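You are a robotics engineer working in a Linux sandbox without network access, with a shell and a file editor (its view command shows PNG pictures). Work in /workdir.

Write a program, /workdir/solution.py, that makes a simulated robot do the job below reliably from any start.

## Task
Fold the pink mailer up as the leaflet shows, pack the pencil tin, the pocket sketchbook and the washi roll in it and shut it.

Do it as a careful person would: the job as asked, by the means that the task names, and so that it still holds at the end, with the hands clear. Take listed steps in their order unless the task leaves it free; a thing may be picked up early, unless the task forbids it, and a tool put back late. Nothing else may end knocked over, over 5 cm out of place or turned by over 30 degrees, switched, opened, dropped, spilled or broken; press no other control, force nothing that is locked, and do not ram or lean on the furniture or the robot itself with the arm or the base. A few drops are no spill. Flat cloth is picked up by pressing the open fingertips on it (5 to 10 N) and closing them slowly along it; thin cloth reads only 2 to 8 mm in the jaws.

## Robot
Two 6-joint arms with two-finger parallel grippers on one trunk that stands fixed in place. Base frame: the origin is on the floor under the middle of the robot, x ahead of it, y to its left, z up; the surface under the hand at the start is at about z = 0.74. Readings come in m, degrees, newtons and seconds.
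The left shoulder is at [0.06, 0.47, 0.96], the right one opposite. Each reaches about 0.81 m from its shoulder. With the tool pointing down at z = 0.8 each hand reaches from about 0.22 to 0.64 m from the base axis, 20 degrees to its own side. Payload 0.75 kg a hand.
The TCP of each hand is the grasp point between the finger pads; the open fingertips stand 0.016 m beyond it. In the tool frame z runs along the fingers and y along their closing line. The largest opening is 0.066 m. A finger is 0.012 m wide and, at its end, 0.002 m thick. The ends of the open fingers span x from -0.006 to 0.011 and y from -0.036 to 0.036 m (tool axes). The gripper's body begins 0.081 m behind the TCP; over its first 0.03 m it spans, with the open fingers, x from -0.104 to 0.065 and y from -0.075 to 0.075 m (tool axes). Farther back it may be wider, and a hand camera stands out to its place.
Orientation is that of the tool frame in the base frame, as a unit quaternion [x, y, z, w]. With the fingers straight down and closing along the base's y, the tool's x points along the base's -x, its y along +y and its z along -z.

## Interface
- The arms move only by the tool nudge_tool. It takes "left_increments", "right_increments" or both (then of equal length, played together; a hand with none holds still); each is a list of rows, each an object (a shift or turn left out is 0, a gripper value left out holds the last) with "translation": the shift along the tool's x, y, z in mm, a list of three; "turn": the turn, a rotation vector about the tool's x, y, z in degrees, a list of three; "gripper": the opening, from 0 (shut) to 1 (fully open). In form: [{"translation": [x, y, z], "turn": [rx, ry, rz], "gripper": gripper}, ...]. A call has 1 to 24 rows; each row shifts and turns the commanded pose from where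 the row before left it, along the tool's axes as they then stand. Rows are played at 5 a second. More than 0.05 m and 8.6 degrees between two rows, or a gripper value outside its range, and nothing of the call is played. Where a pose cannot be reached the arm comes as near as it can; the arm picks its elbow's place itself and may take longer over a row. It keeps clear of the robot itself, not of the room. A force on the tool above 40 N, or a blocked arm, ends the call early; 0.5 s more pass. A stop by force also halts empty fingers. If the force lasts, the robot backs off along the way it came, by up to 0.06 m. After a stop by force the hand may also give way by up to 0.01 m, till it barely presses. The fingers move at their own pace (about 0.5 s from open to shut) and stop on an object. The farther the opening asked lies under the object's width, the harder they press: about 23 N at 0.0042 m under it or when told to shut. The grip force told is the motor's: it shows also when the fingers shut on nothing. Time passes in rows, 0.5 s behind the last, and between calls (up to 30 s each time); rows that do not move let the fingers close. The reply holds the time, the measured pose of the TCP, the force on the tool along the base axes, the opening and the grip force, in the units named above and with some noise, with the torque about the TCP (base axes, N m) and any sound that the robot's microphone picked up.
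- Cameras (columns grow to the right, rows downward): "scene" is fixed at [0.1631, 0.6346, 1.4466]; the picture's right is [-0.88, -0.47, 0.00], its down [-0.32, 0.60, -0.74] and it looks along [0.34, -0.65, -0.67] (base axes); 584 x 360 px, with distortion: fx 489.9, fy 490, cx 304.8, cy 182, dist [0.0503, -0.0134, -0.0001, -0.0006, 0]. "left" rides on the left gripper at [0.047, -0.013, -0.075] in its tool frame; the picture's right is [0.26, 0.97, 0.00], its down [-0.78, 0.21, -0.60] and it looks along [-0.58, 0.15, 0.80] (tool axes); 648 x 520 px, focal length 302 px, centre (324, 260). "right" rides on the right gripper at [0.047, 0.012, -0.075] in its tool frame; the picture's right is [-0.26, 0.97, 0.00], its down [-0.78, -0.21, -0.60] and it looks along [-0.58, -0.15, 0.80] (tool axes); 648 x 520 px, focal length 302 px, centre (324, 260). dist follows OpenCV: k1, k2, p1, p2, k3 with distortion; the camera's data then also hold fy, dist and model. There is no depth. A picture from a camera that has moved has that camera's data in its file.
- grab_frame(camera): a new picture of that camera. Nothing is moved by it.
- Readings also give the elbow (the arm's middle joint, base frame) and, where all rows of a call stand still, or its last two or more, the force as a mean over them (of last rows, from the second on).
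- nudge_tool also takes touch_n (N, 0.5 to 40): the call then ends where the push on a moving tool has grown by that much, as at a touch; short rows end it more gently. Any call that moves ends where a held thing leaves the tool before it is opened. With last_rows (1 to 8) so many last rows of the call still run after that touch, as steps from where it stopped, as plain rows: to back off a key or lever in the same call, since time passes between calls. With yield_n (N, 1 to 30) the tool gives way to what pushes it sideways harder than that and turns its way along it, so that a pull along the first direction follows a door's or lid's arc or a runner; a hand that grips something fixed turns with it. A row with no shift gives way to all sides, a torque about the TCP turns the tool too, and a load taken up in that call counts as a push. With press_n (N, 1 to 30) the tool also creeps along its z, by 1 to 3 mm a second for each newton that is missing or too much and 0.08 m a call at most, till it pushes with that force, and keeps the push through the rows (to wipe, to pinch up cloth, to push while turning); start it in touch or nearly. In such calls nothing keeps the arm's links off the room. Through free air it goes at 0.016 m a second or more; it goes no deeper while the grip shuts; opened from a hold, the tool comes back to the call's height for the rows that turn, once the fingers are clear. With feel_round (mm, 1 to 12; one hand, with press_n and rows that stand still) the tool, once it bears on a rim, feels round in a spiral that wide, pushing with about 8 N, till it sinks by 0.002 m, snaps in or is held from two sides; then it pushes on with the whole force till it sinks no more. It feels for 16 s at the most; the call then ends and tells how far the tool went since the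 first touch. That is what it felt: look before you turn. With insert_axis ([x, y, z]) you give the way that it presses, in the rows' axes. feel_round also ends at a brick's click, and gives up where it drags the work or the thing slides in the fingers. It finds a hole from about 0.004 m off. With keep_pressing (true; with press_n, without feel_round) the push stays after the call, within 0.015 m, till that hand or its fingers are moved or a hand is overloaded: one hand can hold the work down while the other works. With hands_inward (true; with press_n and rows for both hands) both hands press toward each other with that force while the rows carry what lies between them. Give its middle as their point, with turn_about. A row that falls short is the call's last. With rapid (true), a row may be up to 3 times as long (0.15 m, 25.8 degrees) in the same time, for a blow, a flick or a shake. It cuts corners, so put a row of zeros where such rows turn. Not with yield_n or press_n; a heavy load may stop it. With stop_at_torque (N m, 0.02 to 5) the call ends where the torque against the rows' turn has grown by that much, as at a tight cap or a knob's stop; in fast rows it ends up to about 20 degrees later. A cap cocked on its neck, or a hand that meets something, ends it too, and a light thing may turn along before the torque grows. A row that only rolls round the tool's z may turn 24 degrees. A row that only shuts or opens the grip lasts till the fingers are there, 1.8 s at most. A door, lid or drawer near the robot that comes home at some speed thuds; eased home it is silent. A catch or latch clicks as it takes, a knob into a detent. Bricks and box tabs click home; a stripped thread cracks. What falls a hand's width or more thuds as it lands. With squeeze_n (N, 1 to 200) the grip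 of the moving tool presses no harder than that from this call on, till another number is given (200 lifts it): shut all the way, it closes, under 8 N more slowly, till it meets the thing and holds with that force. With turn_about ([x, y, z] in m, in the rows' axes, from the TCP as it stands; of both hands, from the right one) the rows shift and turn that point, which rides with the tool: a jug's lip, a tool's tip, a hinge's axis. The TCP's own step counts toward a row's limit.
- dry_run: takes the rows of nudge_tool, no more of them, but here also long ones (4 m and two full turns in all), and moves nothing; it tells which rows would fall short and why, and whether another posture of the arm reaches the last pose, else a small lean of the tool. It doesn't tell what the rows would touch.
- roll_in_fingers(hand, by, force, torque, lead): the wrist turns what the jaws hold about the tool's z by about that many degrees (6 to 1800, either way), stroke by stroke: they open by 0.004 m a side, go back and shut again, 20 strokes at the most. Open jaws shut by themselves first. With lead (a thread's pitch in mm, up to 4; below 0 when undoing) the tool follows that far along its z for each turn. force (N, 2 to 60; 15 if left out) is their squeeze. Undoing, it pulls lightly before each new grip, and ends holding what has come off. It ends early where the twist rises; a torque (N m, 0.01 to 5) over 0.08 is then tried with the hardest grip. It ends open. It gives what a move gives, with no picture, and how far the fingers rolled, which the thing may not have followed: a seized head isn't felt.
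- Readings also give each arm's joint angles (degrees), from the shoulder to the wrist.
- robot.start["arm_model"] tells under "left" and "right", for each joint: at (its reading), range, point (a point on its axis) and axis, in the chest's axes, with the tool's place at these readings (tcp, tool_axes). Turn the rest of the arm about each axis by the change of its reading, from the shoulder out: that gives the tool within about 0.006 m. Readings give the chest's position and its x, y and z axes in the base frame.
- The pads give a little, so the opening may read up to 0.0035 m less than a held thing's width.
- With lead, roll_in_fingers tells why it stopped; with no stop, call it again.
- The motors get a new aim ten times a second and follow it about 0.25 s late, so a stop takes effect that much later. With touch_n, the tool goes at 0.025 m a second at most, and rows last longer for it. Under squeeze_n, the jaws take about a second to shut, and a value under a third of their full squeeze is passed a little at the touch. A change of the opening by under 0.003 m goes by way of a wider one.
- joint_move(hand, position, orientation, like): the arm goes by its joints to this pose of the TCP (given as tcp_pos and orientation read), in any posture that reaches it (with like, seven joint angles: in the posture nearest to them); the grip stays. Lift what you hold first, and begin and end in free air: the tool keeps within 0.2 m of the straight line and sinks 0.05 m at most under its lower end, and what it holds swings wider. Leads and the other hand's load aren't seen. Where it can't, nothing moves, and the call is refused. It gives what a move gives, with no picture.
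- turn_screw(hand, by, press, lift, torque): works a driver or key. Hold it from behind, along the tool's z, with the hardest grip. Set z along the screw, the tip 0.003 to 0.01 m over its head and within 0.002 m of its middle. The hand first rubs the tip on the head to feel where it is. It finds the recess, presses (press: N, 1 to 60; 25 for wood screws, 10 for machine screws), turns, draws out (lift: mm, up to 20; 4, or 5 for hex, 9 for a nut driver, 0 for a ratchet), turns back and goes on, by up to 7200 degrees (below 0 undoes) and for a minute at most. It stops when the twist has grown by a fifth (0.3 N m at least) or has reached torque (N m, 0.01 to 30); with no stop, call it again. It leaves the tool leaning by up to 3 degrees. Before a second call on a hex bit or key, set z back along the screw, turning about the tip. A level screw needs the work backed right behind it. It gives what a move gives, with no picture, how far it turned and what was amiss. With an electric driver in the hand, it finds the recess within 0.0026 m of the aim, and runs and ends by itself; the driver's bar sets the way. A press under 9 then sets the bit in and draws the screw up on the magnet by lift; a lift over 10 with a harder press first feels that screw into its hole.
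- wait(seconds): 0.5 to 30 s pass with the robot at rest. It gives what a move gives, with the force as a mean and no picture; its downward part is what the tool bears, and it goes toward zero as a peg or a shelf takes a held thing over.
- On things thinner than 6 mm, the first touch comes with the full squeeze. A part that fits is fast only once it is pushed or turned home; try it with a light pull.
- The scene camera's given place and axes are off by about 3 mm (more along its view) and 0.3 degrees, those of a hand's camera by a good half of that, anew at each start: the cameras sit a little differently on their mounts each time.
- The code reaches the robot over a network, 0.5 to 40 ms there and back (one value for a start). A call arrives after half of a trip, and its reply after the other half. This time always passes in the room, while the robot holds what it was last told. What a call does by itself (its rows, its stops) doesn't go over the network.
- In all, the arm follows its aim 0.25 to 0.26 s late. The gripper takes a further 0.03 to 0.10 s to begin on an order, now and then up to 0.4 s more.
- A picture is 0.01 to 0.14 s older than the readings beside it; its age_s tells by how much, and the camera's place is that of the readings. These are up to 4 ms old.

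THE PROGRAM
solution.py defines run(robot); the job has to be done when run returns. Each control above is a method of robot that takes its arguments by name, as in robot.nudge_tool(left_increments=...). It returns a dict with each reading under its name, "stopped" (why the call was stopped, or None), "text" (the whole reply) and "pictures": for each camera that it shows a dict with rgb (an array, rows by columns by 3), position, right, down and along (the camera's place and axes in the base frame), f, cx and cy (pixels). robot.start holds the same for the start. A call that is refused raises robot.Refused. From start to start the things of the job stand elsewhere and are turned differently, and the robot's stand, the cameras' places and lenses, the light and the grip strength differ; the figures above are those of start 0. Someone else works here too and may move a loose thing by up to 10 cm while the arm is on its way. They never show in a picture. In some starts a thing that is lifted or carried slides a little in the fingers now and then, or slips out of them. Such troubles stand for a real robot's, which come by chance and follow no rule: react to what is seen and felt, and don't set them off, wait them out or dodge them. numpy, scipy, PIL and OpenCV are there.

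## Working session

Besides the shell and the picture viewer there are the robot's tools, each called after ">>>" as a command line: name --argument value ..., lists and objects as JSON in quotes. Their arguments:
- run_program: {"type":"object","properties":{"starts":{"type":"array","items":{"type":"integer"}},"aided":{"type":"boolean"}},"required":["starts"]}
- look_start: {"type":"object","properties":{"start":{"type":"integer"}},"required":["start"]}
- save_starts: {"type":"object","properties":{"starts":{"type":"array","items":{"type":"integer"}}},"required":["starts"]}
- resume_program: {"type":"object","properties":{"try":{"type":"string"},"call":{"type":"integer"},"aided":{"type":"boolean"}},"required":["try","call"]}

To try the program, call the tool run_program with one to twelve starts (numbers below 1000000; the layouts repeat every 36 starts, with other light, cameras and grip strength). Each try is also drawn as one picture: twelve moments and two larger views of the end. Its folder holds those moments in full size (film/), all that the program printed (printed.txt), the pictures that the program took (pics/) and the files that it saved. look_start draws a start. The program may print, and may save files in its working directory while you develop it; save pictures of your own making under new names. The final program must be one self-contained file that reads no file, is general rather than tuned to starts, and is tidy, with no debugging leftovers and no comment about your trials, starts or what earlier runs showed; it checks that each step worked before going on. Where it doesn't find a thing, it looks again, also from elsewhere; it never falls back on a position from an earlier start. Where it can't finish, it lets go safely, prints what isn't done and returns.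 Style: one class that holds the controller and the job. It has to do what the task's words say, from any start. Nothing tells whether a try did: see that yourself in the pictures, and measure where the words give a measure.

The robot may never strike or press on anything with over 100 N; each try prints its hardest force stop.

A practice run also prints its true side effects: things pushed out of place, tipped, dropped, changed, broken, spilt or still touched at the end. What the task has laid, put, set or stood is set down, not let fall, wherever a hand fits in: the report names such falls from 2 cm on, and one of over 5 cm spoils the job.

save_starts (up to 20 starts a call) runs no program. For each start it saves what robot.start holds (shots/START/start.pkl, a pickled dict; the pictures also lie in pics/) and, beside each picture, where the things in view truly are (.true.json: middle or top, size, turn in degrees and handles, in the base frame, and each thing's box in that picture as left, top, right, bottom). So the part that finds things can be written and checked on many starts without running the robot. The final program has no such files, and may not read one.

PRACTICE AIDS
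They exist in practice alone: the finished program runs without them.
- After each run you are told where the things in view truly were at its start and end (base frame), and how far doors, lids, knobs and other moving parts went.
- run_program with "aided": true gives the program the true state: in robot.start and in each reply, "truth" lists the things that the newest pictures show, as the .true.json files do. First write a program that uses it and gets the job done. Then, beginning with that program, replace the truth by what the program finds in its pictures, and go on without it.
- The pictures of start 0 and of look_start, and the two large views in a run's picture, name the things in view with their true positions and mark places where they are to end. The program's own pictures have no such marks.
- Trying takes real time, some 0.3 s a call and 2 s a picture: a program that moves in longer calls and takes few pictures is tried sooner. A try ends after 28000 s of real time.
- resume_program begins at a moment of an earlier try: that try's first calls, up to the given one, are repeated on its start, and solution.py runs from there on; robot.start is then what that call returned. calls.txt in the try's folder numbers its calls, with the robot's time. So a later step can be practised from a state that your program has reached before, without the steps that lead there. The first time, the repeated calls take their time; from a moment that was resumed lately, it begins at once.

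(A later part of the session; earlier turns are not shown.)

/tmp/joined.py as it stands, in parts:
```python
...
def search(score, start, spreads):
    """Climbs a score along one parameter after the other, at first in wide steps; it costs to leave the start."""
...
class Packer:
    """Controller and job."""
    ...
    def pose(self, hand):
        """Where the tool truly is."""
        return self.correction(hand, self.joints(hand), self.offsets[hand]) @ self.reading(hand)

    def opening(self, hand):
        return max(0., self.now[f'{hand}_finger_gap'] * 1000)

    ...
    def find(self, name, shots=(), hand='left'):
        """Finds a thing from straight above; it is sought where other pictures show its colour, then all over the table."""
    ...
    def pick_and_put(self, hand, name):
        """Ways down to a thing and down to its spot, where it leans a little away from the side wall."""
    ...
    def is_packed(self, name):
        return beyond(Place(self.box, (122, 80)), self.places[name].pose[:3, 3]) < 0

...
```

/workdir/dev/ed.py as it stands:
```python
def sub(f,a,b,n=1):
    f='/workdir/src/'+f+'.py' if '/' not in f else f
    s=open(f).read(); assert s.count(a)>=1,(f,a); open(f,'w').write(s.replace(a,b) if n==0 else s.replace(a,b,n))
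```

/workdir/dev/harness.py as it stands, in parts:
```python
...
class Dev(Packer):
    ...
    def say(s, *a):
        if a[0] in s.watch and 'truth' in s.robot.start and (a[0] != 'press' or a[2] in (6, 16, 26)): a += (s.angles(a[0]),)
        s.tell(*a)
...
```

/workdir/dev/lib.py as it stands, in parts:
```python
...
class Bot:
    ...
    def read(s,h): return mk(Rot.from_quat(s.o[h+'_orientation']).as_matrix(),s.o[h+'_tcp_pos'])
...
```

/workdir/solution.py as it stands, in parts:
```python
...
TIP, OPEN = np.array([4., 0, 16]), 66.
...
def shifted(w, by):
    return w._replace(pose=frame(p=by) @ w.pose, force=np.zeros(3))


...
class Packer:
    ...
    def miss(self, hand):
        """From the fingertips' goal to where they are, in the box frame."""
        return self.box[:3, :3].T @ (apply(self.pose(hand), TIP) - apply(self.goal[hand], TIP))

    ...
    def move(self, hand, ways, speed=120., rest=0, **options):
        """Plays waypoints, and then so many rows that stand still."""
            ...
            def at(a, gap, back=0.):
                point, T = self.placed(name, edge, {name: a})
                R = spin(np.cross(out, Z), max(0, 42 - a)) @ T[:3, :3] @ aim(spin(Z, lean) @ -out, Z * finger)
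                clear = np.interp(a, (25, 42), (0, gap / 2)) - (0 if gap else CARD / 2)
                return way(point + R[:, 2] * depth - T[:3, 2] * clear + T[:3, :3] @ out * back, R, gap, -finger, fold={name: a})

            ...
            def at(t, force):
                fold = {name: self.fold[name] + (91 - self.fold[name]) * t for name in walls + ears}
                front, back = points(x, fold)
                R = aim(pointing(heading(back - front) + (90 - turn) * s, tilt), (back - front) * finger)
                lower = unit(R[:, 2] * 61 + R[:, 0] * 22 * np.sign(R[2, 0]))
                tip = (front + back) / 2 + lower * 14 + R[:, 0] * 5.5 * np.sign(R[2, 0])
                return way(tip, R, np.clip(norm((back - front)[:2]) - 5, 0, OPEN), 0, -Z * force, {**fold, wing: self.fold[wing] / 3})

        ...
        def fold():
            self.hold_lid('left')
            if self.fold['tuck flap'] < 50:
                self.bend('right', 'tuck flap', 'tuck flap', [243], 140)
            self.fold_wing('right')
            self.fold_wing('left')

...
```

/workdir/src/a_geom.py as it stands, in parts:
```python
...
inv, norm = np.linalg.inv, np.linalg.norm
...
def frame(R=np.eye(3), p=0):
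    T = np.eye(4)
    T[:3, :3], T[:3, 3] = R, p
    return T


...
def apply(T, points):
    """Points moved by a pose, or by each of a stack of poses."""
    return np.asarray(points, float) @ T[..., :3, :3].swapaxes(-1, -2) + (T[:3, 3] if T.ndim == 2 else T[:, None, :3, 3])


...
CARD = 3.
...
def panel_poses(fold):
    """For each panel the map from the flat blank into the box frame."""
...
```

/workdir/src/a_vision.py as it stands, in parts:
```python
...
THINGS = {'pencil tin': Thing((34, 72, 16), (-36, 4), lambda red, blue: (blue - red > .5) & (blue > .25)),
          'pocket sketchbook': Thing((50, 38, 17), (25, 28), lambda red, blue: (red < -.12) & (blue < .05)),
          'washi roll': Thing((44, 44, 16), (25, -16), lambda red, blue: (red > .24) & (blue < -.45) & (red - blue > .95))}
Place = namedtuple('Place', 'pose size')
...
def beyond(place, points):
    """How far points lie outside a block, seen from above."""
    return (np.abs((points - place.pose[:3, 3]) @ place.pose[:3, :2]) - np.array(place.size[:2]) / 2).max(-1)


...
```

View /workdir/view/a.png

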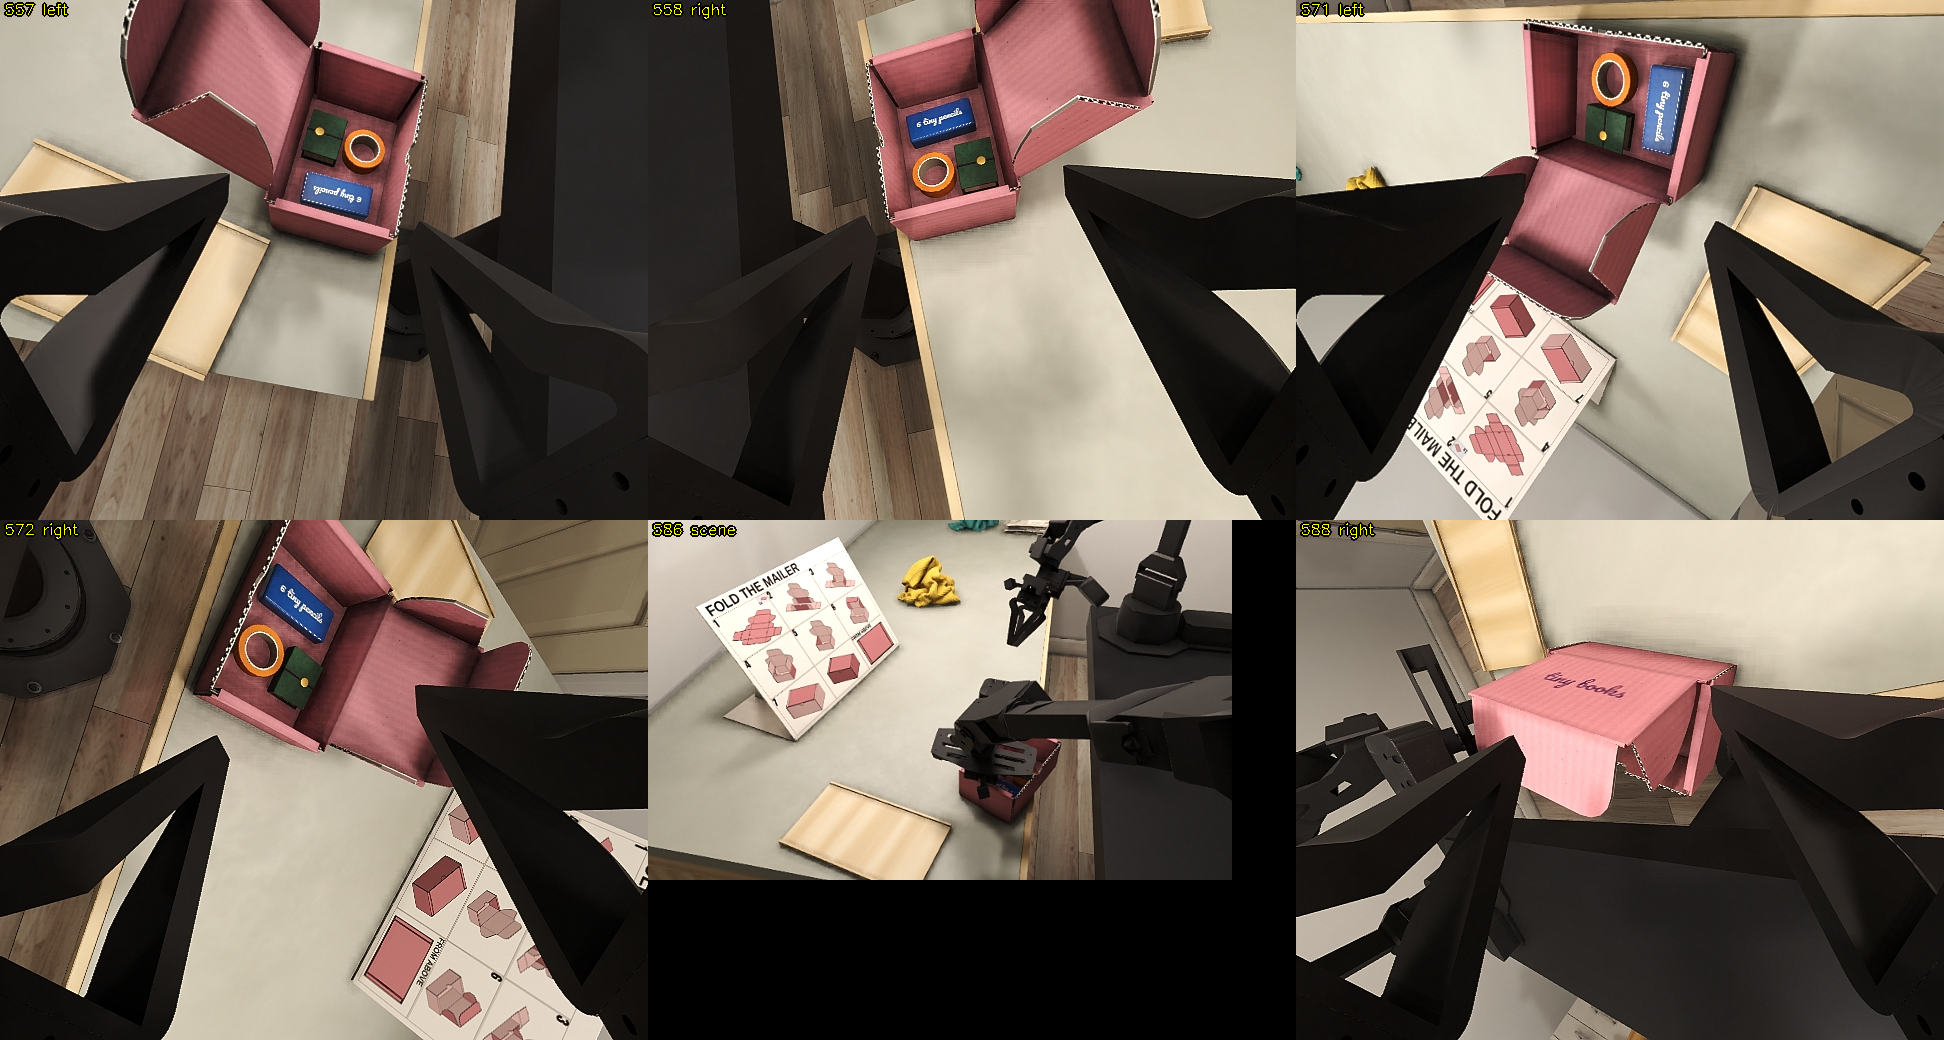

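```bash
cd /workdir/dev; python - <<'E'
from harness import *
import re
for d in sorted(glob.glob('../runs/124_start*'))+sorted(glob.glob('../runs/125_start*')):
    t=open(d+'/out.txt',errors='ignore').read()
    m=re.search(r'(\d+) MARK STAGE shut the lid',t)
    if not m: continue
    L=t.split('\n'); i=[k for k,l in enumerate(L) if 'wing pressed' in l]
    e=pickle.load(open(f'{d}/state{m[1]}.pkl','rb'))
    marks=[int(x) for x in re.findall(r'(\d+) MARK',t) if int(x)<int(m[1])]
    s=pickle.load(open(f'{d}/state{marks[-1]}.pkl','rb'))
    f=s['fold']; T=panel_poses(f)['lid']
    rr=[l for l in L[i[-1]:i[-1]+8] if ' . r' in l][:2]
    n=T[:3,2]
    mi=lambda l: np.array(re.search(r'miss \[(.*?)\]',l)[1].split(),float)@n
    print(d[8:],'RLW %.0f'%e['fold']['right lid wing'],'plan BW %.0f L %.0f'%(f['back wall'],f['lid']),'|',L[i[-1]].split(']')[-1],'| left n %.1f'%mi(L[i[-1]-1]),'right n',[round(mi(l),1) for l in rr], [l for l in L[i[0]-12:i[0]] if 'room' in l])
E
sed -n '/^def way(/,/^def /p' ../src/a_geom.py
```

```text
124_start21 RLW 84 plan BW 84 L -51 |  RLW=172 L=-50 LLW=172 TF=73 BW=84 | left n -5.2 right n [np.float64(-0.4), np.float64(-1.7)] ['488 room right right lid wing -2.7']
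124_start23 RLW 104 plan BW 87 L -51 |  RLW=172 LLW=172 L=-51 TF=71 BW=87 | left n -5.6 right n [np.float64(-1.2), np.float64(-2.7)] ['532 room right right lid wing -2.7']
124_start24 RLW 84 plan BW 88 L -51 |  RLW=172 L=-50 LLW=172 TF=73 BW=88 | left n -6.4 right n [np.float64(-2.6), np.float64(-0.6)] ['774 room right right lid wing -2.7']
124_start25 RLW 105 plan BW 84 L -49 |  RLW=172 LLW=172 L=-49 TF=69 BW=84 | left n -5.0 right n [np.float64(-0.8), np.float64(0.6)] ['562 room right right lid wing -2.7']
124_start26 RLW 104 plan BW 84 L -48 |  RLW=172 LLW=172 L=-48 TF=72 BW=84 | left n -5.6 right n [np.float64(-1.8), np.float64(-0.1)] ['697 room right right lid wing -2.7']
124_start27 RLW 86 plan BW 83 L -50 |  RLW=172 LLW=172 L=-49 TF=73 BW=82 | left n -7.2 right n [np.float64(-3.7), np.float64(-2.1)] ['529 room right right lid wing -2.7']
124_start30 RLW 104 plan BW 83 L -50 |  RLW=172 LLW=172 L=-50 TF=72 BW=83 | left n -3.6 right n [np.float64(-1.9), np.float64(-1.6)] ['519 room right right lid wing -2.7']
124_start32 RLW 105 plan BW 83 L -50 |  RLW=172 LLW=172 L=-51 TF=71 BW=83 | left n -4.4 right n [np.float64(0.1), np.float64(0.5)] ['571 room right right lid wing -2.7']
124_start35 RLW 104 plan BW 83 L -48 |  RLW=172 LLW=172 L=-48 TF=72 BW=83 | left n -4.8 right n [np.float64(-1.3), np.float64(0.6)] ['578 room right right lid wing -2.7']
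125_start36 RLW 105 plan BW 82 L -51 |  | left n -6.0 right n [np.float64(-3.1), np.float64(-2.9)] ['554 room right right lid wing -3.6']
125_start37 RLW 105 plan BW 84 L -50 |  | left n -5.5 right n [np.float64(-0.1), np.float64(-1.1)] ['556 room right right lid wing -2.7']
125_start43 RLW 104 plan BW 84 L -50 |  | left n -5.9 right n [np.float64(-3.3), np.float64(-2.1)] ['501 room right right lid wing -2.7']
125_start48 RLW 104 plan BW 83 L -51 |  | left n -4.5 right n [np.float64(-1.4), np.float64(-1.0)] ['561 room right right lid wing -2.7']
125_start50 RLW 84 plan BW 84 L -49 |  | left n -5.7 right n [np.float64(-2.8), np.float64(-1.0)] ['545 room right right lid wing -3.4']
125_start51 RLW 103 plan BW 83 L -50 |  | left n -5.5 right n [np.float64(-4.2), np.float64(-1.5)] ['565 room right right lid wing -2.7']
125_start58 RLW 104 plan BW 85 L -49 |  | left n -6.6 right n [np.float64(0.2), np.float64(-0.4)] ['530 room right right lid wing -2.7']
125_start60 RLW 104 plan BW 82 L -51 |  | left n -4.2 right n [np.float64(-3.3), np.float64(-1.4)] ['488 room right right lid wing -3.4']
125_start65 RLW 104 plan BW 83 L -50 |  | left n -4.2 right n [np.float64(-0.7), np.float64(-1.0)] ['514 room right right lid wing -2.7']
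125_start67 RLW 84 plan BW 85 L -50 |  | left n -5.5 right n [np.float64(-0.6), np.float64(-1.7)] ['557 room right right lid wing -2.7']
125_start69 RLW 84 plan BW 85 L -49 |  | left n -6.6 right n [np.float64(-0.1), np.float64(-0.8)] ['535 room right right lid wing -2.7']
125_start70 RLW 105 plan BW 83 L -49 |  | left n -6.4 right n [np.float64(-0.4), np.float64(0.4)] ['554 room right right lid wing -2.7']
def way(tip, R, gap=0., finger=0, force=(0, 0, 0), fold=None):
    """A waypoint in the box frame, by the tip of one finger (1, -1) or the point between the tips (0)."""
    return Way(frame(R, tip - R @ (TIP + Y * finger * gap / 2)), gap, np.array(force, float), fold or {})


def shifted(w, by):
```

```bash
cd /workdir/dev; python - <<'E'
from ed import sub
sub('b_motion', """            self.move(hand, ways[:1], 50, rest=2)
            self.move(hand, ways[1:], 70)
""", """            self.move(hand, ways[:1], 50, rest=2)
            self.move(hand, ways[1:-2], 70, rest=2)
            self.move(hand, ways[-2:], 70)
""")
sub('c_job', "at(-44, 61, 102, OPEN), at(10, 61, 102, OPEN), at(70, 61, 102, OPEN)]", "at(-44, 64, 102, OPEN), at(10, 64, 102, OPEN), at(70, 64, 102, OPEN)]")
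sub('b_motion', "self.clicks, self.cut_short = 0, set()", "self.clicks, self.cut_short, self.jammed = 0, set(), False")
sub('c_job', """        closed, down = shifted(w, 6 * Y + 4.5 * Z)._replace(gap=31, force=-press * Z), self.miss(hand)[2] < 3.5
""", """        closed, self.jammed = shifted(w, 6 * Y + 4.5 * Z)._replace(gap=31, force=-press * Z), self.miss(hand)[2] > 2.5
""")
sub('c_job', "'lid': 89. if down else 78., 'tuck flap': 88. if down else 99.})", "'lid': 80. if self.jammed else 89., 'tuck flap': 97. if self.jammed else 88.})")
sub('d_steps', "lambda: self.fold['back wall'] + self.fold['lid'] > least, close", "lambda: self.fold['back wall'] + self.fold['lid'] > least and not self.jammed, close")
sub('a_vision', "(34, 72, 16), (-36, 4)", "(34, 72, 16), (-36, 8)")
sub('a_vision', "(50, 38, 17), (25, 28)", "(50, 38, 17), (25, 29.5)")
sub('a_vision', "(44, 44, 16), (25, -16)", "(44, 44, 16), (25, -14)")
E
cd ..; cat r; ./r 125_start70 630 "s.jammed=True; s.shut(); s.withdraw()"; cat solution.py
```

```text
#!/bin/bash
# r run call [code] : solution.py that resumes there
cat > /workdir/solution.py <<F
import sys; sys.path.insert(0,'/workdir/dev')
from harness import *
def job(s):
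    ${3:-s.go(8)}
run=dev(('$1',$2)${4:+,$4})(job)
F
import sys; sys.path.insert(0,'/workdir/dev')
from harness import *
def job(s):
    s.jammed=True; s.shut(); s.withdraw()
run=dev(('125_start70',630))(job)
```

>>> resume_program --try "125_start70" --call 630 --aided true

```text
start 70: the program ran to its end; ended at 1273 s after 95 calls; force stops 0; side effects: none; picture: runs/126_start70/film.png
truly, at the start (base frame, m): pink mailer middle [0.287, -0.213, 0.741], turned -117.0 degrees; pencil tin middle [0.435, 0.126, 0.754], turned -83.0 degrees; pink mailer inside top [0.291, -0.215, 0.743], turned -117.0 degrees; pocket sketchbook middle [0.281, 0.121, 0.754], turned -4.0 degrees; washi roll middle [0.359, 0.123, 0.754], turned -88.0 degrees; pink mailer back wall middle [0.361, -0.251, 0.741], turned to -0.0 degrees (shut 90.0, open 0.0); order board middle [0.359, 0.123, 0.745], turned -88.0 degrees; pink mailer right back ear middle [0.313, -0.342, 0.741], turned to 0.0 degrees (shut 90.0, open 0.0); pink mailer lid middle [0.434, -0.288, 0.741], turned to -0.0 degrees (shut 90.0, open 0.0); pink mailer left back ear middle [0.407, -0.159, 0.741], turned to 0.0 degrees (shut 90.0, open 0.0); pink mailer right outer wall middle [0.235, -0.316, 0.741], turned to -0.0 degrees (shut 90.0, open 0.0); pink mailer left outer wall middle [0.34, -0.111, 0.741], turned to -0.0 degrees (shut 90.0, open 0.0); pink mailer right lid wing middle [0.39, -0.373, 0.741], turned to 0.0 degrees (shut 90.0, open 0.0); pink mailer front wall middle [0.214, -0.176, 0.741], turned to 0.0 degrees (shut 90.0, open 0.0); pink mailer left lid wing middle [0.477, -0.203, 0.741], turned to 0.0 degrees (shut 90.0, open 0.0); pink mailer right wall top middle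 [0.219, -0.347, 0.741], turned to -0.0 degrees (shut 90.0, open 0.0)
truly, at the end (base frame, m): pink mailer middle [0.344, -0.051, 0.741], turned -94.0 degrees; pencil tin middle [0.34, -0.015, 0.751], turned -3.0 degrees; pink mailer right wall top middle [0.339, -0.131, 0.805], turned to 78.0 degrees (shut 90.0, open 0.0); pink mailer left wall top middle [0.349, 0.029, 0.805], turned to 87.7 degrees (shut 90.0, open 0.0); pink mailer right lid wing middle [0.344, -0.118, 0.788], turned to 102.9 degrees (shut 90.0, open 0.0); pink mailer left lid wing middle [0.353, 0.017, 0.788], turned to 99.8 degrees (shut 90.0, open 0.0); pink mailer right inner wall middle [0.339, -0.127, 0.775], turned to 101.2 degrees (shut 90.0, open 0.0); pink mailer right outer wall middle [0.339, -0.134, 0.773], turned to 89.7 degrees (shut 90.0, open 0.0); pink mailer lid middle [0.351, -0.051, 0.81], turned to 87.5 degrees (shut 90.0, open 0.0); pink mailer left outer wall middle [0.35, 0.033, 0.773], turned to 89.5 degrees (shut 90.0, open 0.0); pink mailer left inner wall middle [0.349, 0.026, 0.774], turned to 91.7 degrees (shut 90.0, open 0.0); pink mailer left front ear middle [0.321, 0.031, 0.771], turned to 89.4 degrees (shut 90.0, open 0.0); pink mailer left back ear middle [0.38, 0.027, 0.773], turned to 89.4 degrees (shut 90.0, open 0.0); pink mailer tuck flap middle [0.299, -0.048, 0.788], turned to 91.2 degrees (shut 90.0, open 0.0); order board middle [0.359, 0.123, 0.745], turned -88.0 degrees; pink mailer front wall middle [0.293, -0.047, 0.773], turned to 90.5 degrees (shut 90.0, open 0.0)
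truly, parts that move: pink mailer back wall turns from 90 (shut) to 0 (open) degrees: -0 at the start, -0.1 to 145.5 on the way, 85.9 at the end; pink mailer right back ear turns from 90 (shut) to 0 (open) degrees: 0 at the start, -15.3 to 167.2 on the way, 89.5 at the end; pink mailer lid turns from 90 (shut) to 0 (open) degrees: -0 at the start, -98.2 to 90.5 on the way, 87.5 at the end; pink mailer left back ear turns from 90 (shut) to 0 (open) degrees: 0 at the start, -15.7 to 158.9 on the way, 89.4 at the end; pink mailer right outer wall turns from 90 (shut) to 0 (open) degrees: -0 at the start, -0.2 to 90.4 on the way, 89.7 at the end; pink mailer left outer wall turns from 90 (shut) to 0 (open) degrees: -0 at the start, -0.2 to 90.2 on the way, 89.5 at the end; pink mailer right lid wing turns from 90 (shut) to 0 (open) degrees: 0 at the start, -6.8 to 172 on the way, 102.9 at the end; pink mailer front wall turns from 90 (shut) to 0 (open) degrees: 0 at the start, 0 to 136.7 on the way, 90.5 at the end
```

```bash
cd /workdir; ./o 126_start70 0 200 | cut -c1-170 | grep -a -v travel
```

```text
(no output)
```

```bash
cd /workdir; grep -a -v travel runs/126_start70/out.txt | cut -c1-190
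```

```text
630 MARK  0s cpu1 rss104
630 plan right 5.0 hold [-82.2  -4.9  67.5] [ 39.3 -10.5 -91.4]
631 . l 24 F [-3.1  3.3 -0.8] ask [0. 0. 0.] tip [-182.8    3.4  183.1] miss [-85.5   4.3  42.2] gap 22.1 bias [ 0.4  0.5 -0.4]
632 . l 9 F [-3.2  5.1 -0.7] ask [0. 0. 0.] tip [-97.   -1.1 139.3] miss [ 0.3 -0.3 -1.6] gap 0.0 bias [ 0.4  0.5 -0.4]
633 . l 3 F [ 1.1 -1.1  1.3] ask [0. 0. 0.] tip [-85.1  -5.6  76.5] miss [-0.9 -1.3 -0.9] gap 0.0 bias [ 0.4  0.5 -0.4]
634 . l 4 F [-1.6  2.  11.4] ask [ 0.  0. -8.] tip [-84.6  -7.1  64.3] miss [-2.4 -2.2 -3.3] gap 0.0 bias [ 0.4  0.5 -0.4]
635 . l 1 F [ 1.3 -0.5 23.1] ask [  0.   0. -18.] tip [-85.1  -7.   64.1] miss [-2.9 -2.1 -3.4] gap 0.0 bias [ 0.4  0.5 -0.4]
636 . r 15 F [-2.3 -4.   1. ] ask [0. 0. 0.] tip [ 24.2 -50.1 131.8] miss [-0.5 -2.4 -2.1] gap 65.9 bias [ 0.3  0.9 -0.8]
637 . r 3 F [0.7 0.1 1.6] ask [0. 0. 0.] tip [ 21.2 -47.9  82.3] miss [-0.9 -2.8 -0.6] gap 65.9 bias [ 0.3  0.8 -0.8]
638 . r 1 F [-0.6 -1.7  1.4] ask [0. 0. 0.] tip [ 21.4 -44.9  82.3] miss [-0.7  0.2 -0.7] gap 65.9 bias [ 0.3  0.8 -0.8]
639 . r 11 F [-1.6 -4.7 19.1] ask [ 0.  0. -3.] tip [ 19.2 -37.2  64.7] miss [-0.9  5.7  8.1] gap 66.0 bias [ 0.3  0.8 -0.8]
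640 . r 3 F [ 1.  -1.8 23.5] ask [ 0.  0. -8.] tip [ 19.4 -34.9  64.3] miss [-0.7  7.9  7.6] gap 66.0 bias [ 0.3  0.8 -0.8]
641 . r 1 F [ 2.1  0.  27.4] ask [  0.    0.  -12.4] tip [ 19.6 -34.9  64.3] miss [-0.5  7.9  7.6] gap 66.0 bias [ 0.3  0.8 -0.8]
642 on lid [-0.5  7.9  7.6] TF=88 LLW=100 FW=90 L=90 RLW=103
643 . r 12 F [1.9 0.5 8.4] ask [  0.    0.  -12.4] tip [ 20.1 -32.2  68.6] miss [-0.   4.7  7.5] gap 41.4 bias [ 0.3  0.8 -0.8]
644 shut 41.4 [-0.   4.7  7.5] LLW=100 TF=97 L=82 FW=90 RLW=103
645 . r 5 F [-0.1 -0.5 -3.6] ask [0. 0. 0.] tip [ 21.5 -35.2  74.6] miss [ 1.4  1.7 -0.6] gap 56.1 bias [ 0.3  0.8 -0.8]
646 . r 3 F [ 0.4  0.9 -3.7] ask [0. 0. 0.] tip [ 24.8 -45.9 130.9] miss [-0.2  0.6  0.6] gap 56.1 bias [ 0.3  0.8 -0.8]
647 . l 3 F [ 0.8  0.4 -4.2] ask [0. 0. 0.] tip [-85.7  -9.6  72. ] miss [-0.3 -2.4 -2.2] gap 0.0 bias [ 0.4  0.5 -0.4]
648 . l 3 F [-0.4  0.1 -2.8] ask [0. 0. 0.] tip [-100.3   -4.7  136. ] miss [-0.1 -1.9 -1.6] gap 0.0 bias [ 0.4  0.5 -0.4]
649 . r 15 F [3.8 1.6 0.7] ask [0. 0. 0.] tip [279.9  -2.1 267.9] miss [-0.1  1.3  3.9] gap 56.1 bias [ 0.3  0.8 -0.8]
650 . l 5 F [ 3.9 -4.9 -1. ] ask [0. 0. 0.] tip [-115.2    4.3  217. ] miss [-0.3  0.3  0.4] gap 66.0 bias [ 0.4  0.5 -0.4]
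651 . r 8 F [1.9 0.1 2.7] ask [0. 0. 0.] tip [115.3  -3.8 212.8] miss [ 0.6  0.8 -2.2] gap 66.1 bias [ 0.3  0.9 -0.7]
654 LOOK 384/603 (347,-52,-93) d(1,-0,0) L=84 TF=99(!95) RWT=86(!78) RIW=94(!101) err 0.9 2.6 0.3
654 MARK  54s cpu3 rss135
654 plan right 5.0 hold [-82.2  -4.9  67.5] [ 39.3 -10.5 -91.4]
655 . l 5 F [-4.9  3.9 -0.6] ask [0. 0. 0.] tip [-98.2  -2.7 139. ] miss [-0.9 -1.9 -1.9] gap 0.0 bias [ 0.4  0.5 -0.4]
656 . l 3 F [ 1.  -0.8  2.3] ask [0. 0. 0.] tip [-85.4  -5.6  77. ] miss [-1.2 -1.3 -0.3] gap 0.0 bias [ 0.4  0.5 -0.4]
657 . l 4 F [-0.4  1.3 12.1] ask [ 0.  0. -8.] tip [-84.   -6.5  65.5] miss [-1.8 -1.6 -2. ] gap 0.0 bias [ 0.4  0.5 -0.4]
658 . l 1 F [ 2.1 -1.1 23.3] ask [  0.   0. -18.] tip [-84.2  -6.3  65.5] miss [-2.  -1.4 -2. ] gap 0.0 bias [ 0.4  0.5 -0.4]
659 . r 15 F [-2.8 -4.5 -0.2] ask [0. 0. 0.] tip [ 24.5 -49.7 135.6] miss [-0.2 -2.7 -2.3] gap 66.1 bias [ 0.3  0.8 -0.7]
660 . r 3 F [0.7 0.7 2.2] ask [0. 0. 0.] tip [ 21.7 -47.   86.5] miss [-0.4 -2.6 -0.4] gap 66.1 bias [ 0.3  0.8 -0.7]
661 . r 1 F [-1.8 -3.9  0.4] ask [0. 0. 0.] tip [ 22.2 -44.2  85.5] miss [ 0.2  0.2 -1.5] gap 66.1 bias [ 0.3  0.8 -0.7]
662 . r 13 F [-0.1 -2.  18.3] ask [ 0.  0. -3.] tip [ 19.9 -35.3  64.5] miss [-0.2  7.6  7.9] gap 66.1 bias [ 0.3  0.8 -0.7]
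663 . r 3 F [ 0.2 -3.5 20.3] ask [ 0.  0. -8.] tip [ 20.  -35.2  64.3] miss [-0.1  7.7  7.7] gap 66.1 bias [ 0.3  0.8 -0.7]
664 . r 1 F [ 0.1 -3.1 28.2] ask [  0.    0.  -15.4] tip [ 20.4 -35.1  64.3] miss [0.3 7.8 7.6] gap 66.1 bias [ 0.3  0.8 -0.7]
665 on lid [0.3 7.8 7.6] TF=88 LLW=100 FW=90 L=90 RLW=103 BW=83
666 . r 12 F [ 0.2 -1.5 15.7] ask [  0.    0.  -15.4] tip [ 20.8 -31.2  68.5] miss [0.6 5.6 7.3] gap 40.5 bias [ 0.3  0.8 -0.7]
667 shut 40.5 [0.6 5.6 7.3] LLW=100 TF=96 L=83 FW=90 RLW=103 BW=91
668 . r 5 F [ 0.8  0.6 -3.9] ask [0. 0. 0.] tip [ 20.7 -35.3  75.3] miss [0.6 1.6 0.2] gap 55.7 bias [ 0.3  0.8 -0.7]
669 . r 3 F [ 0.9 -0.5 -2. ] ask [0. 0. 0.] tip [ 24.2 -47.1 130.7] miss [-0.8 -0.6  0.4] gap 55.7 bias [ 0.3  0.8 -0.7]
670 . l 3 F [ 0.5 -0.2 -3.3] ask [0. 0. 0.] tip [-85.8  -7.7  73.7] miss [-1.4 -1.2 -1.7] gap 0.0 bias [ 0.4  0.5 -0.4]
671 . l 3 F [ 0.4  0.6 -2.7] ask [0. 0. 0.] tip [-99.6  -3.8 138.3] miss [-0.3 -1.5 -0.6] gap 0.0 bias [ 0.4  0.5 -0.4]
672 . r 15 F [3.8 1.3 1.1] ask [0. 0. 0.] tip [279.   -3.4 267.9] miss [0.1 0.8 3.9] gap 55.7 bias [ 0.3  0.8 -0.7]
673 . l 5 F [ 5.  -5.7  0.9] ask [0. 0. 0.] tip [-114.9    3.8  217.3] miss [ 0.  -0.2  0.8] gap 66.0 bias [ 0.4  0.5 -0.4]
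674 . r 8 F [0.2 0.4 2.1] ask [0. 0. 0.] tip [116.4  -4.6 213.1] miss [ 1.7  0.  -1.9] gap 65.8 bias [ 0.3  0.9 -0.7]
677 LOOK 449/664 (347,-52,-93) d(-0,-0,0) L=86 TF=86(!92) RWT=86(!78) RIW=94(!101) err 0.7 2.5 0.4
677 MARK shutting the lid 105s cpu5 rss151
677 plan right 5.0 hold [-82.2  -4.9  67.5] [ 39.3 -10.5 -91.4]
678 . l 5 F [-4.5  4.8 -0.7] ask [0. 0. 0.] tip [-98.1  -2.2 139.6] miss [-0.9 -1.4 -1.3] gap 0.2 bias [ 0.4  0.5 -0.4]
679 . l 3 F [ 1.5 -0.4  2.6] ask [0. 0. 0.] tip [-84.4  -5.4  77.5] miss [-0.1 -1.1  0.2] gap 0.2 bias [ 0.4  0.5 -0.4]
680 . l 4 F [ 1.1 -1.1 12.6] ask [ 0.  0. -8.] tip [-83.   -6.   65.8] miss [-0.8 -1.1 -1.7] gap 0.2 bias [ 0.4  0.5 -0.4]
681 . l 1 F [ 1.3 -1.8 23.6] ask [  0.   0. -18.] tip [-83.3  -5.8  65.8] miss [-1.1 -0.9 -1.7] gap 0.2 bias [ 0.4  0.5 -0.4]
682 . r 15 F [-1.3 -4.9 -0.6] ask [0. 0. 0.] tip [ 24.9 -49.4 132.9] miss [ 0.2 -2.  -2.3] gap 65.8 bias [ 0.3  0.9 -0.7]
683 . r 3 F [0.6 0.1 1.2] ask [0. 0. 0.] tip [ 22.2 -47.2  83.2] miss [ 0.2 -2.4 -1.1] gap 65.8 bias [ 0.3  0.8 -0.8]
684 . r 1 F [-2.7 -4.5  0.5] ask [0. 0. 0.] tip [ 21.7 -46.1  83.2] miss [-0.4 -1.2 -1.1] gap 65.8 bias [ 0.3  0.8 -0.8]
685 . r 1 F [-0.4 -0.5 -3.7] ask [0. 0. 0.] tip [ 21.4 -45.1  85.1] miss [-0.7 -0.3  0.8] gap 65.8 bias [ 0.3  0.8 -0.8]
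686 . r 12 F [-2.6 -6.3 18.5] ask [ 0.  0. -3.] tip [ 19.1 -38.3  65. ] miss [-1.1  4.6  8.4] gap 66.0 bias [ 0.3  0.8 -0.8]
687 . r 3 F [-1.3 -4.3 23.4] ask [ 0.  0. -8.] tip [ 19.3 -38.1  64.6] miss [-0.8  4.7  8. ] gap 66.0 bias [ 0.3  0.8 -0.8]
688 . r 1 F [-0.4 -3.7 23.9] ask [  0.    0.  -12.2] tip [ 19.4 -38.1  64.6] miss [-0.7  4.8  8. ] gap 66.0 bias [ 0.3  0.8 -0.8]
689 on lid [-0.7  4.8  8. ] TF=88 LLW=100 FW=90 L=90 RLW=103 BW=83
690 . r 12 F [-0.6 -0.9 11.5] ask [  0.    0.  -12.2] tip [ 19.9 -32.4  69.3] miss [-0.2  4.4  8.2] gap 37.5 bias [ 0.3  0.8 -0.8]
691 shut 37.5 [-0.2  4.4  8.2] LLW=100 TF=96 L=83 FW=90 RLW=103 BW=90
692 . r 5 F [-0.4 -0.5 -3. ] ask [0. 0. 0.] tip [ 21.2 -35.3  75.8] miss [1.1 1.6 0.7] gap 55.5 bias [ 0.3  0.8 -0.8]
693 . r 3 F [ 1.   0.6 -2.6] ask [0. 0. 0.] tip [ 25.4 -45.6 132.1] miss [0.4 1.  1.8] gap 55.5 bias [ 0.3  0.8 -0.8]
694 . l 3 F [ 0.5 -0.1 -3.2] ask [0. 0. 0.] tip [-84.1  -6.8  74.7] miss [-0.4 -0.9 -1.1] gap 0.2 bias [ 0.4  0.5 -0.4]
695 . l 3 F [ 0.2 -0.5 -2.7] ask [0. 0. 0.] tip [-99.1  -2.2 138.8] miss [-0.4 -0.5 -0.3] gap 0.2 bias [ 0.4  0.5 -0.4]
696 . r 15 F [3.3 2.2 0.1] ask [0. 0. 0.] tip [279.7  -3.1 267.9] miss [0.6 0.9 3.9] gap 55.5 bias [ 0.3  0.8 -0.8]
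697 . l 5 F [ 4.4 -3.7  0.1] ask [0. 0. 0.] tip [-115.5    4.8  216.9] miss [-0.5  0.9  0.4] gap 65.8 bias [ 0.4  0.5 -0.4]
698 . r 8 F [ 1.4 -0.1  0.7] ask [0. 0. 0.] tip [116.   -3.7 213.8] miss [ 1.4  0.9 -1.3] gap 65.5 bias [ 0.3  0.9 -0.7]
701 LOOK 437/657 (347,-52,-93) d(-0,-0,0) L=86 TF=86(!93) RWT=86(!78) RIW=94(!101) err 0.9 2.5 0.4
701 MARK shutting the lid 159s cpu7 rss151
701 plan right 5.0 hold [-82.2  -4.9  67.5] [ 39.3 -10.5 -91.4]
702 . l 5 F [-3.9  3.9  0.3] ask [0. 0. 0.] tip [-97.4  -2.6 138.8] miss [-0.2 -1.7 -2.1] gap 0.1 bias [ 0.4  0.5 -0.4]
703 . l 3 F [ 0.6 -0.9  2.1] ask [0. 0. 0.] tip [-84.3  -5.6  76.8] miss [-0.1 -1.3 -0.5] gap 0.1 bias [ 0.4  0.5 -0.5]
704 . l 4 F [-1.1  2.4 11.8] ask [ 0.  0. -8.] tip [-83.8  -6.1  65.8] miss [-1.6 -1.3 -1.7] gap 0.1 bias [ 0.4  0.5 -0.5]
705 . l 1 F [ 0.5 -0.6 23.6] ask [  0.   0. -18.] tip [-83.9  -6.   65.8] miss [-1.7 -1.2 -1.7] gap 0.1 bias [ 0.4  0.5 -0.5]
706 . r 15 F [-2.6 -4.8  0.6] ask [0. 0. 0.] tip [ 25.  -50.4 133.5] miss [ 0.4 -3.  -2. ] gap 65.5 bias [ 0.3  0.9 -0.7]
707 . r 3 F [0.3 1.4 1.6] ask [0. 0. 0.] tip [ 22.  -48.3  83.2] miss [-0.  -3.4 -1.3] gap 65.5 bias [ 0.3  0.9 -0.8]
708 . r 1 F [-1.8 -3.9  0.1] ask [0. 0. 0.] tip [ 22.  -45.5  83. ] miss [-0.1 -0.6 -1.6] gap 65.5 bias [ 0.3  0.9 -0.8]
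709 . r 1 F [ 0.5  0.6 -4.4] ask [0. 0. 0.] tip [ 21.7 -44.   84.5] miss [-0.3  0.8 -0. ] gap 65.5 bias [ 0.3  0.9 -0.8]
710 . r 12 F [-1.1 -1.9 15.9] ask [ 0.  0. -3.] tip [ 20.5 -36.7  64.9] miss [0.4 6.2 8.3] gap 66.2 bias [ 0.3  0.9 -0.8]
711 . r 3 F [-0.8 -3.  19.4] ask [ 0.  0. -8.] tip [ 20.7 -36.7  64.7] miss [0.6 6.2 8.1] gap 66.2 bias [ 0.3  0.9 -0.8]
712 . r 1 F [ 0.2 -0.7 27.1] ask [  0.    0.  -16.4] tip [ 20.9 -36.6  64.5] miss [0.8 6.2 7.9] gap 66.2 bias [ 0.3  0.9 -0.8]
713 on lid [0.8 6.2 7.9] TF=88 LLW=100 FW=90 L=90 RLW=103 BW=83
714 . r 12 F [ 2.   0.5 15.8] ask [  0.    0.  -16.4] tip [ 21.2 -31.6  68.7] miss [1.1 5.2 7.5] gap 39.0 bias [ 0.3  0.9 -0.8]
715 shut 39.0 [1.1 5.2 7.5] LLW=100 TF=96 L=83 FW=90 RLW=103 BW=90
716 . r 5 F [ 0.7  0.5 -3.2] ask [0. 0. 0.] tip [ 20.7 -34.9  76.4] miss [0.5 2.  1.3] gap 56.1 bias [ 0.3  0.9 -0.8]
717 . r 3 F [ 0.8  0.8 -3.3] ask [0. 0. 0.] tip [ 25.1 -45.5 131.1] miss [0.1 1.  0.8] gap 56.1 bias [ 0.3  0.9 -0.8]
718 . l 3 F [-0.1  0.  -3.2] ask [0. 0. 0.] tip [-83.9  -7.8  74.6] miss [ 0.2 -1.8 -1.2] gap 0.1 bias [ 0.4  0.5 -0.5]
719 . l 3 F [-0.2  0.1 -2.2] ask [0. 0. 0.] tip [-98.7  -3.5 137.8] miss [ 0.4 -1.8 -1.3] gap 0.1 bias [ 0.4  0.5 -0.5]
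720 . r 15 F [4.8 3.4 1. ] ask [0. 0. 0.] tip [279.8  -3.1 267.5] miss [0.7 1.2 3.5] gap 56.1 bias [ 0.3  0.9 -0.8]
721 . l 5 F [ 3.4 -4.9  0.5] ask [0. 0. 0.] tip [-114.7    4.5  217.3] miss [0.2 0.5 0.8] gap 66.2 bias [ 0.4  0.5 -0.5]
722 . r 8 F [0.1 0.1 1.6] ask [0. 0. 0.] tip [115.9  -4.4 212.5] miss [ 1.2  0.2 -2.6] gap 66.1 bias [ 0.3  1.  -0.7]
725 LOOK 465/698 (347,-52,-94) d(1,0,-0) L=86 TF=121(!91) RWT=86(!78) RIW=94(!101) err 1.5 2.6 0.1
725 HALT shutting the lid: it did not hold
725 MARK end 210s cpu9 rss151
```

```bash
cd /workdir/dev; cat > t96.py <<'E'
from harness import *
import re
from multiprocessing import Pool
def one(d):
    t=open(d+'/out.txt',errors='ignore').read()
    ms=re.findall(r'(\d+) MARK pencil tin',t)
    if not ms: return d
    s=Packer.__new__(Packer); s.__dict__.update(pickle.load(open(f'{d}/state{ms[0]}.pkl','rb'))); s.say=lambda *a:None
    out=d[8:]
    for k in THINGS:
        r,pick,put=s.pick_and_put('left',k); out+=f' | {r:.1f} {put and put[0].pose[:3,2]*100}'; s.packed.append(k)
    return out
with Pool(4) as p: print(*p.map(one,sorted(glob.glob('../runs/124_start*'))+sorted(glob.glob('../runs/125_start*'))),sep='\n')
E
python - <<'E'
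from ed import sub
sub('a_vision', "(34, 72, 16), (-36, 8)", "(34, 72, 16), (-36, 4)")
sub('a_vision', "(50, 38, 17), (25, 29.5)", "(50, 38, 17), (25, 28)")
sub('a_vision', "(44, 44, 16), (25, -14)", "(44, 44, 16), (25, -16)")
E
time python t96.py > /tmp/before.txt
python - <<'E'
from ed import sub
sub('a_vision', "(50, 38, 17), (25, 28)", "(50, 38, 17), (25, 24)")
sub('a_vision', "(44, 44, 16), (25, -16)", "(44, 44, 16), (25, -17)")
sub('a_vision', "Place = namedtuple('Place', 'pose size')", "SNUG = 7 * Y  # from its spot a thing is slid this far back, out of the tuck flap's way\nPlace = namedtuple('Place', 'pose size')")
sub('c_job', """        self.say('put', self.opening(hand), self.miss(hand))
        self.carrying, self.places[name] = None, Place(self.box @ frame(p=[*THINGS[name].spot, CARD]), size)
        self.move(hand, [shifted(put[2], off)], rest=3, squeeze_n=200)
        self.move(hand, put[1::-1], 60)""", """        self.say('put', self.opening(hand), self.miss(hand))
        self.move(hand, [shifted(put[2], off + SNUG)._replace(gap=0)], 20, rest=1)
        self.say('snug', self.opening(hand), self.miss(hand))
        self.carrying, self.places[name] = None, Place(self.box @ frame(p=SNUG + [*THINGS[name].spot, CARD]), size)
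        self.move(hand, [shifted(put[2], off + SNUG)], rest=3, squeeze_n=200)
        self.move(hand, [shifted(put[1], SNUG), put[0]], 60)""")
sub('d_steps', """    def is_packed(self, name):
        return beyond(Place(self.box, (122, 80)), self.places[name].pose[:3, 3]) < 0
""", """    def is_packed(self, name, strictly):
        \"\"\"Whether a thing lies in the box; strictly, it also has to be clear of where the lid's wings and flap come down.\"\"\"
        pose, (width, length, _) = self.places[name]
        x, y, _ = apply(inv(self.box), pose[:3, 3])
        return abs(x) + strictly * width / 2 < 61 and y - strictly * length / 2 > -42 and y < 42
""")
sub('d_steps', """            for _ in range(7):
                self.find(name)
                if self.is_packed(name):""", """            for number in range(7):
                self.find(name)
                if self.is_packed(name, number < 4):""")
E
time python t96.py > /tmp/after.txt; paste -d'\n' /tmp/before.txt /tmp/after.txt; grep -n "is_packed" ../src/*.py; sed -n '/^def shifted/,/^def /p' ../src/a_geom.py; sed -n '/^def find_thing/,/^def /p' ../src/a_vision.py
```

```text
124_start21 | 4.4 [-15.4  17.4 -97.3] | 6.0 [ 10.2  34.2 -93.4] | 6.0 [ 10.9   0.  -99.4]
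124_start21 | 4.4 [-15.4  17.4 -97.3] | 6.0 [ 10.2  34.2 -93.4] | 6.0 [ 10.9   0.  -99.4]
124_start23 | 6.0 [-15.4  17.4 -97.3] | 6.0 [ 10.7  17.4 -97.9] | 6.0 [ 10.9   0.  -99.4]
124_start23 | 6.0 [-15.4  17.4 -97.3] | 6.0 [ 10.7  17.4 -97.9] | 6.0 [ 10.9   0.  -99.4]
124_start24 | 6.0 [-15.4  17.4 -97.3] | 6.0 [ 10.7  17.4 -97.9] | 6.0 [ 10.7  17.4 -97.9]
124_start24 | 6.0 [-15.4  17.4 -97.3] | 6.0 [ 10.7  17.4 -97.9] | 6.0 [ 10.7  17.4 -97.9]
124_start25 | 6.0 [-15.6   0.  -98.8] | 6.0 [ 10.7  17.4 -97.9] | 6.0 [ 10.9   0.  -99.4]
124_start25 | 6.0 [-15.6   0.  -98.8] | 6.0 [ 10.7  17.4 -97.9] | 6.0 [ 10.9   0.  -99.4]
124_start26 | 6.0 [-15.4  17.4 -97.3] | 6.0 [ 10.7  17.4 -97.9] | 6.0 [ 10.7  17.4 -97.9]
124_start26 | 6.0 [-15.4  17.4 -97.3] | 6.0 [ 10.7  17.4 -97.9] | 6.0 [ 10.7 -17.4 -97.9]
124_start27 | 6.0 [-15.6   0.  -98.8] | 6.0 [ 10.7  17.4 -97.9] | 6.0 [ 10.7 -17.4 -97.9]
124_start27 | 6.0 [-15.6   0.  -98.8] | 6.0 [ 10.7  17.4 -97.9] | 6.0 [ 10.7 -17.4 -97.9]
../runs/124_start29
../runs/124_start29
124_start30 | 6.0 [-15.6   0.  -98.8] | 6.0 [ 10.7  17.4 -97.9] | 6.0 [ 10.9   0.  -99.4]
124_start30 | 6.0 [-15.6   0.  -98.8] | 6.0 [ 10.7  17.4 -97.9] | 6.0 [ 10.9   0.  -99.4]
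../runs/124_start31
../runs/124_start31
124_start32 | 4.3 [-14.7  34.2 -92.8] | 5.0 [ 10.7  17.4 -97.9] | 6.0 [ 10.9   0.  -99.4]
124_start32 | 4.3 [-14.7  34.2 -92.8] | 5.6 [ 10.7  17.4 -97.9] | 6.0 [ 10.9   0.  -99.4]
../runs/124_start34
../runs/124_start34
124_start35 | 6.0 [-15.6   0.  -98.8] | 6.0 [ 10.7  17.4 -97.9] | 6.0 [ 10.9   0.  -99.4]
124_start35 | 6.0 [-15.6   0.  -98.8] | 6.0 [ 10.7  17.4 -97.9] | 6.0 [ 10.9   0.  -99.4]
125_start36 | 1.3 [-15.4  17.4 -97.3] | 6.0 [ 10.7  17.4 -97.9] | 6.0 [ 10.9   0.  -99.4]
125_start36 | 1.3 [-15.4  17.4 -97.3] | 6.0 [ 10.7  17.4 -97.9] | 6.0 [ 10.9   0.  -99.4]
125_start37 | 3.2 [-14.7  34.2 -92.8] | 5.9 [ 10.2  34.2 -93.4] | 6.0 [ 10.7 -17.4 -97.9]
125_start37 | 3.2 [-14.7  34.2 -92.8] | 5.9 [ 10.2  34.2 -93.4] | 6.0 [ 10.7 -17.4 -97.9]
125_start43 | 6.0 [-15.6   0.  -98.8] | 6.0 [ 10.7  17.4 -97.9] | 6.0 [ 10.9   0.  -99.4]
125_start43 | 6.0 [-15.6   0.  -98.8] | 6.0 [ 10.7  17.4 -97.9] | 6.0 [ 10.9   0.  -99.4]
125_start48 | 6.0 [-15.6   0.  -98.8] | 6.0 [ 10.7  17.4 -97.9] | 6.0 [ 10.9   0.  -99.4]
125_start48 | 6.0 [-15.6   0.  -98.8] | 6.0 [ 10.7  17.4 -97.9] | 6.0 [ 10.9   0.  -99.4]
125_start50 | 6.0 [-15.6   0.  -98.8] | 6.0 [ 10.7  17.4 -97.9] | 6.0 [ 10.9   0.  -99.4]
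125_start50 | 6.0 [-15.6   0.  -98.8] | 6.0 [ 10.7  17.4 -97.9] | 6.0 [ 10.9   0.  -99.4]
125_start51 | -2.6 [-14.7  34.2 -92.8] | 3.3 [ 10.2  34.2 -93.4] | 6.0 [ 10.7  17.4 -97.9]
125_start51 | -2.6 [-14.7  34.2 -92.8] | 3.3 [ 10.2  34.2 -93.4] | 6.0 [ 10.7  17.4 -97.9]
125_start58 | 4.3 [-14.7  34.2 -92.8] | 3.7 [ 10.2  34.2 -93.4] | 6.0 [ 10.7  17.4 -97.9]
125_start58 | 4.3 [-14.7  34.2 -92.8] | 3.7 [ 10.7  17.4 -97.9] | 6.0 [ 10.7  17.4 -97.9]
125_start60 | 6.0 [-15.6   0.  -98.8] | 4.1 [ 10.7  17.4 -97.9] | 6.0 [ 10.7 -17.4 -97.9]
125_start60 | 6.0 [-15.6   0.  -98.8] | 4.1 [ 10.7  17.4 -97.9] | 6.0 [ 10.7 -17.4 -97.9]
125_start65 | 6.0 [-15.6   0.  -98.8] | 6.0 [ 10.7  17.4 -97.9] | 6.0 [ 10.9   0.  -99.4]
125_start65 | 6.0 [-15.6   0.  -98.8] | 6.0 [ 10.7  17.4 -97.9] | 6.0 [ 10.9   0.  -99.4]
125_start67 | 6.0 [-15.6   0.  -98.8] | 6.0 [ 10.7  17.4 -97.9] | 6.0 [ 10.9   0.  -99.4]
125_start67 | 6.0 [-15.6   0.  -98.8] | 6.0 [ 10.7  17.4 -97.9] | 6.0 [ 10.9   0.  -99.4]
125_start69 | 2.0 [-14.7  34.2 -92.8] | 4.2 [ 10.2  34.2 -93.4] | 5.7 [ 10.9   0.  -99.4]
125_start69 | 2.0 [-14.7  34.2 -92.8] | 4.2 [ 10.2  34.2 -93.4] | 5.7 [ 10.9   0.  -99.4]
125_start70 | 4.3 [-14.7  34.2 -92.8] | 6.0 [ 10.2  34.2 -93.4] | 6.0 [ 10.7  17.4 -97.9]
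125_start70 | 4.3 [-14.7  34.2 -92.8] | 6.0 [ 10.2  34.2 -93.4] | 6.0 [ 10.7  17.4 -97.9]
../src/d_steps.py:116:    def is_packed(self, name, strictly):
../src/d_steps.py:141:                if self.is_packed(name, number < 4):
def shifted(w, by):
    return w._replace(pose=frame(p=by) @ w.pose, force=np.zeros(3))


def drawn_back(w, far):
def find_thing(shot, name, floor):
    """The patch of a thing's colour that is most like one of its faces: the misfit, and the thing's place."""
    light, red, blue = cv2.blur(np.nan_to_num(shot.colour), (3, 3)).transpose(2, 0, 1)
    (a, b, c), _, has_colour = THINGS[name]
    mask, best = has_colour(red, blue), (np.inf, None)
    _, labels, stats, _ = cv2.connectedComponentsWithStats(cv2.morphologyEx(np.uint8(mask), cv2.MORPH_CLOSE, np.ones((9, 9))))
    for label in 1 + np.flatnonzero(stats[1:, 4] > 30):
        patch = mask & (labels == label)
        pixels = np.argwhere(patch & (light > np.percentile(light[patch], 60) - .4))[:, ::-1]
        level = floor(on_level(shot, pixels, TABLE + c).mean(0))
        for size, unlikely in ((a, b, c), 0), ((c, b, a), 4), ((c, a, b), 6):
            middle, sides, yaw = cv2.minAreaRect(np.float32(on_level(shot, pixels, level + size[2])[:, :2]))
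            for turn, seen in (0, sides), (90, sides[::-1]):
                misfit = np.abs(np.subtract(seen, size[:2])).sum() + unlikely
                if misfit < best[0] and norm(np.subtract(middle, (400, 0))) < 600:
                    best = misfit, Place(planar(*middle, yaw + turn, level), size)
    return best


def find_tray(shots, points):
real	0m3.431s
user	0m4.801s
sys	0m0.216s

real	0m3.184s
user	0m4.849s
sys	0m0.196s
```

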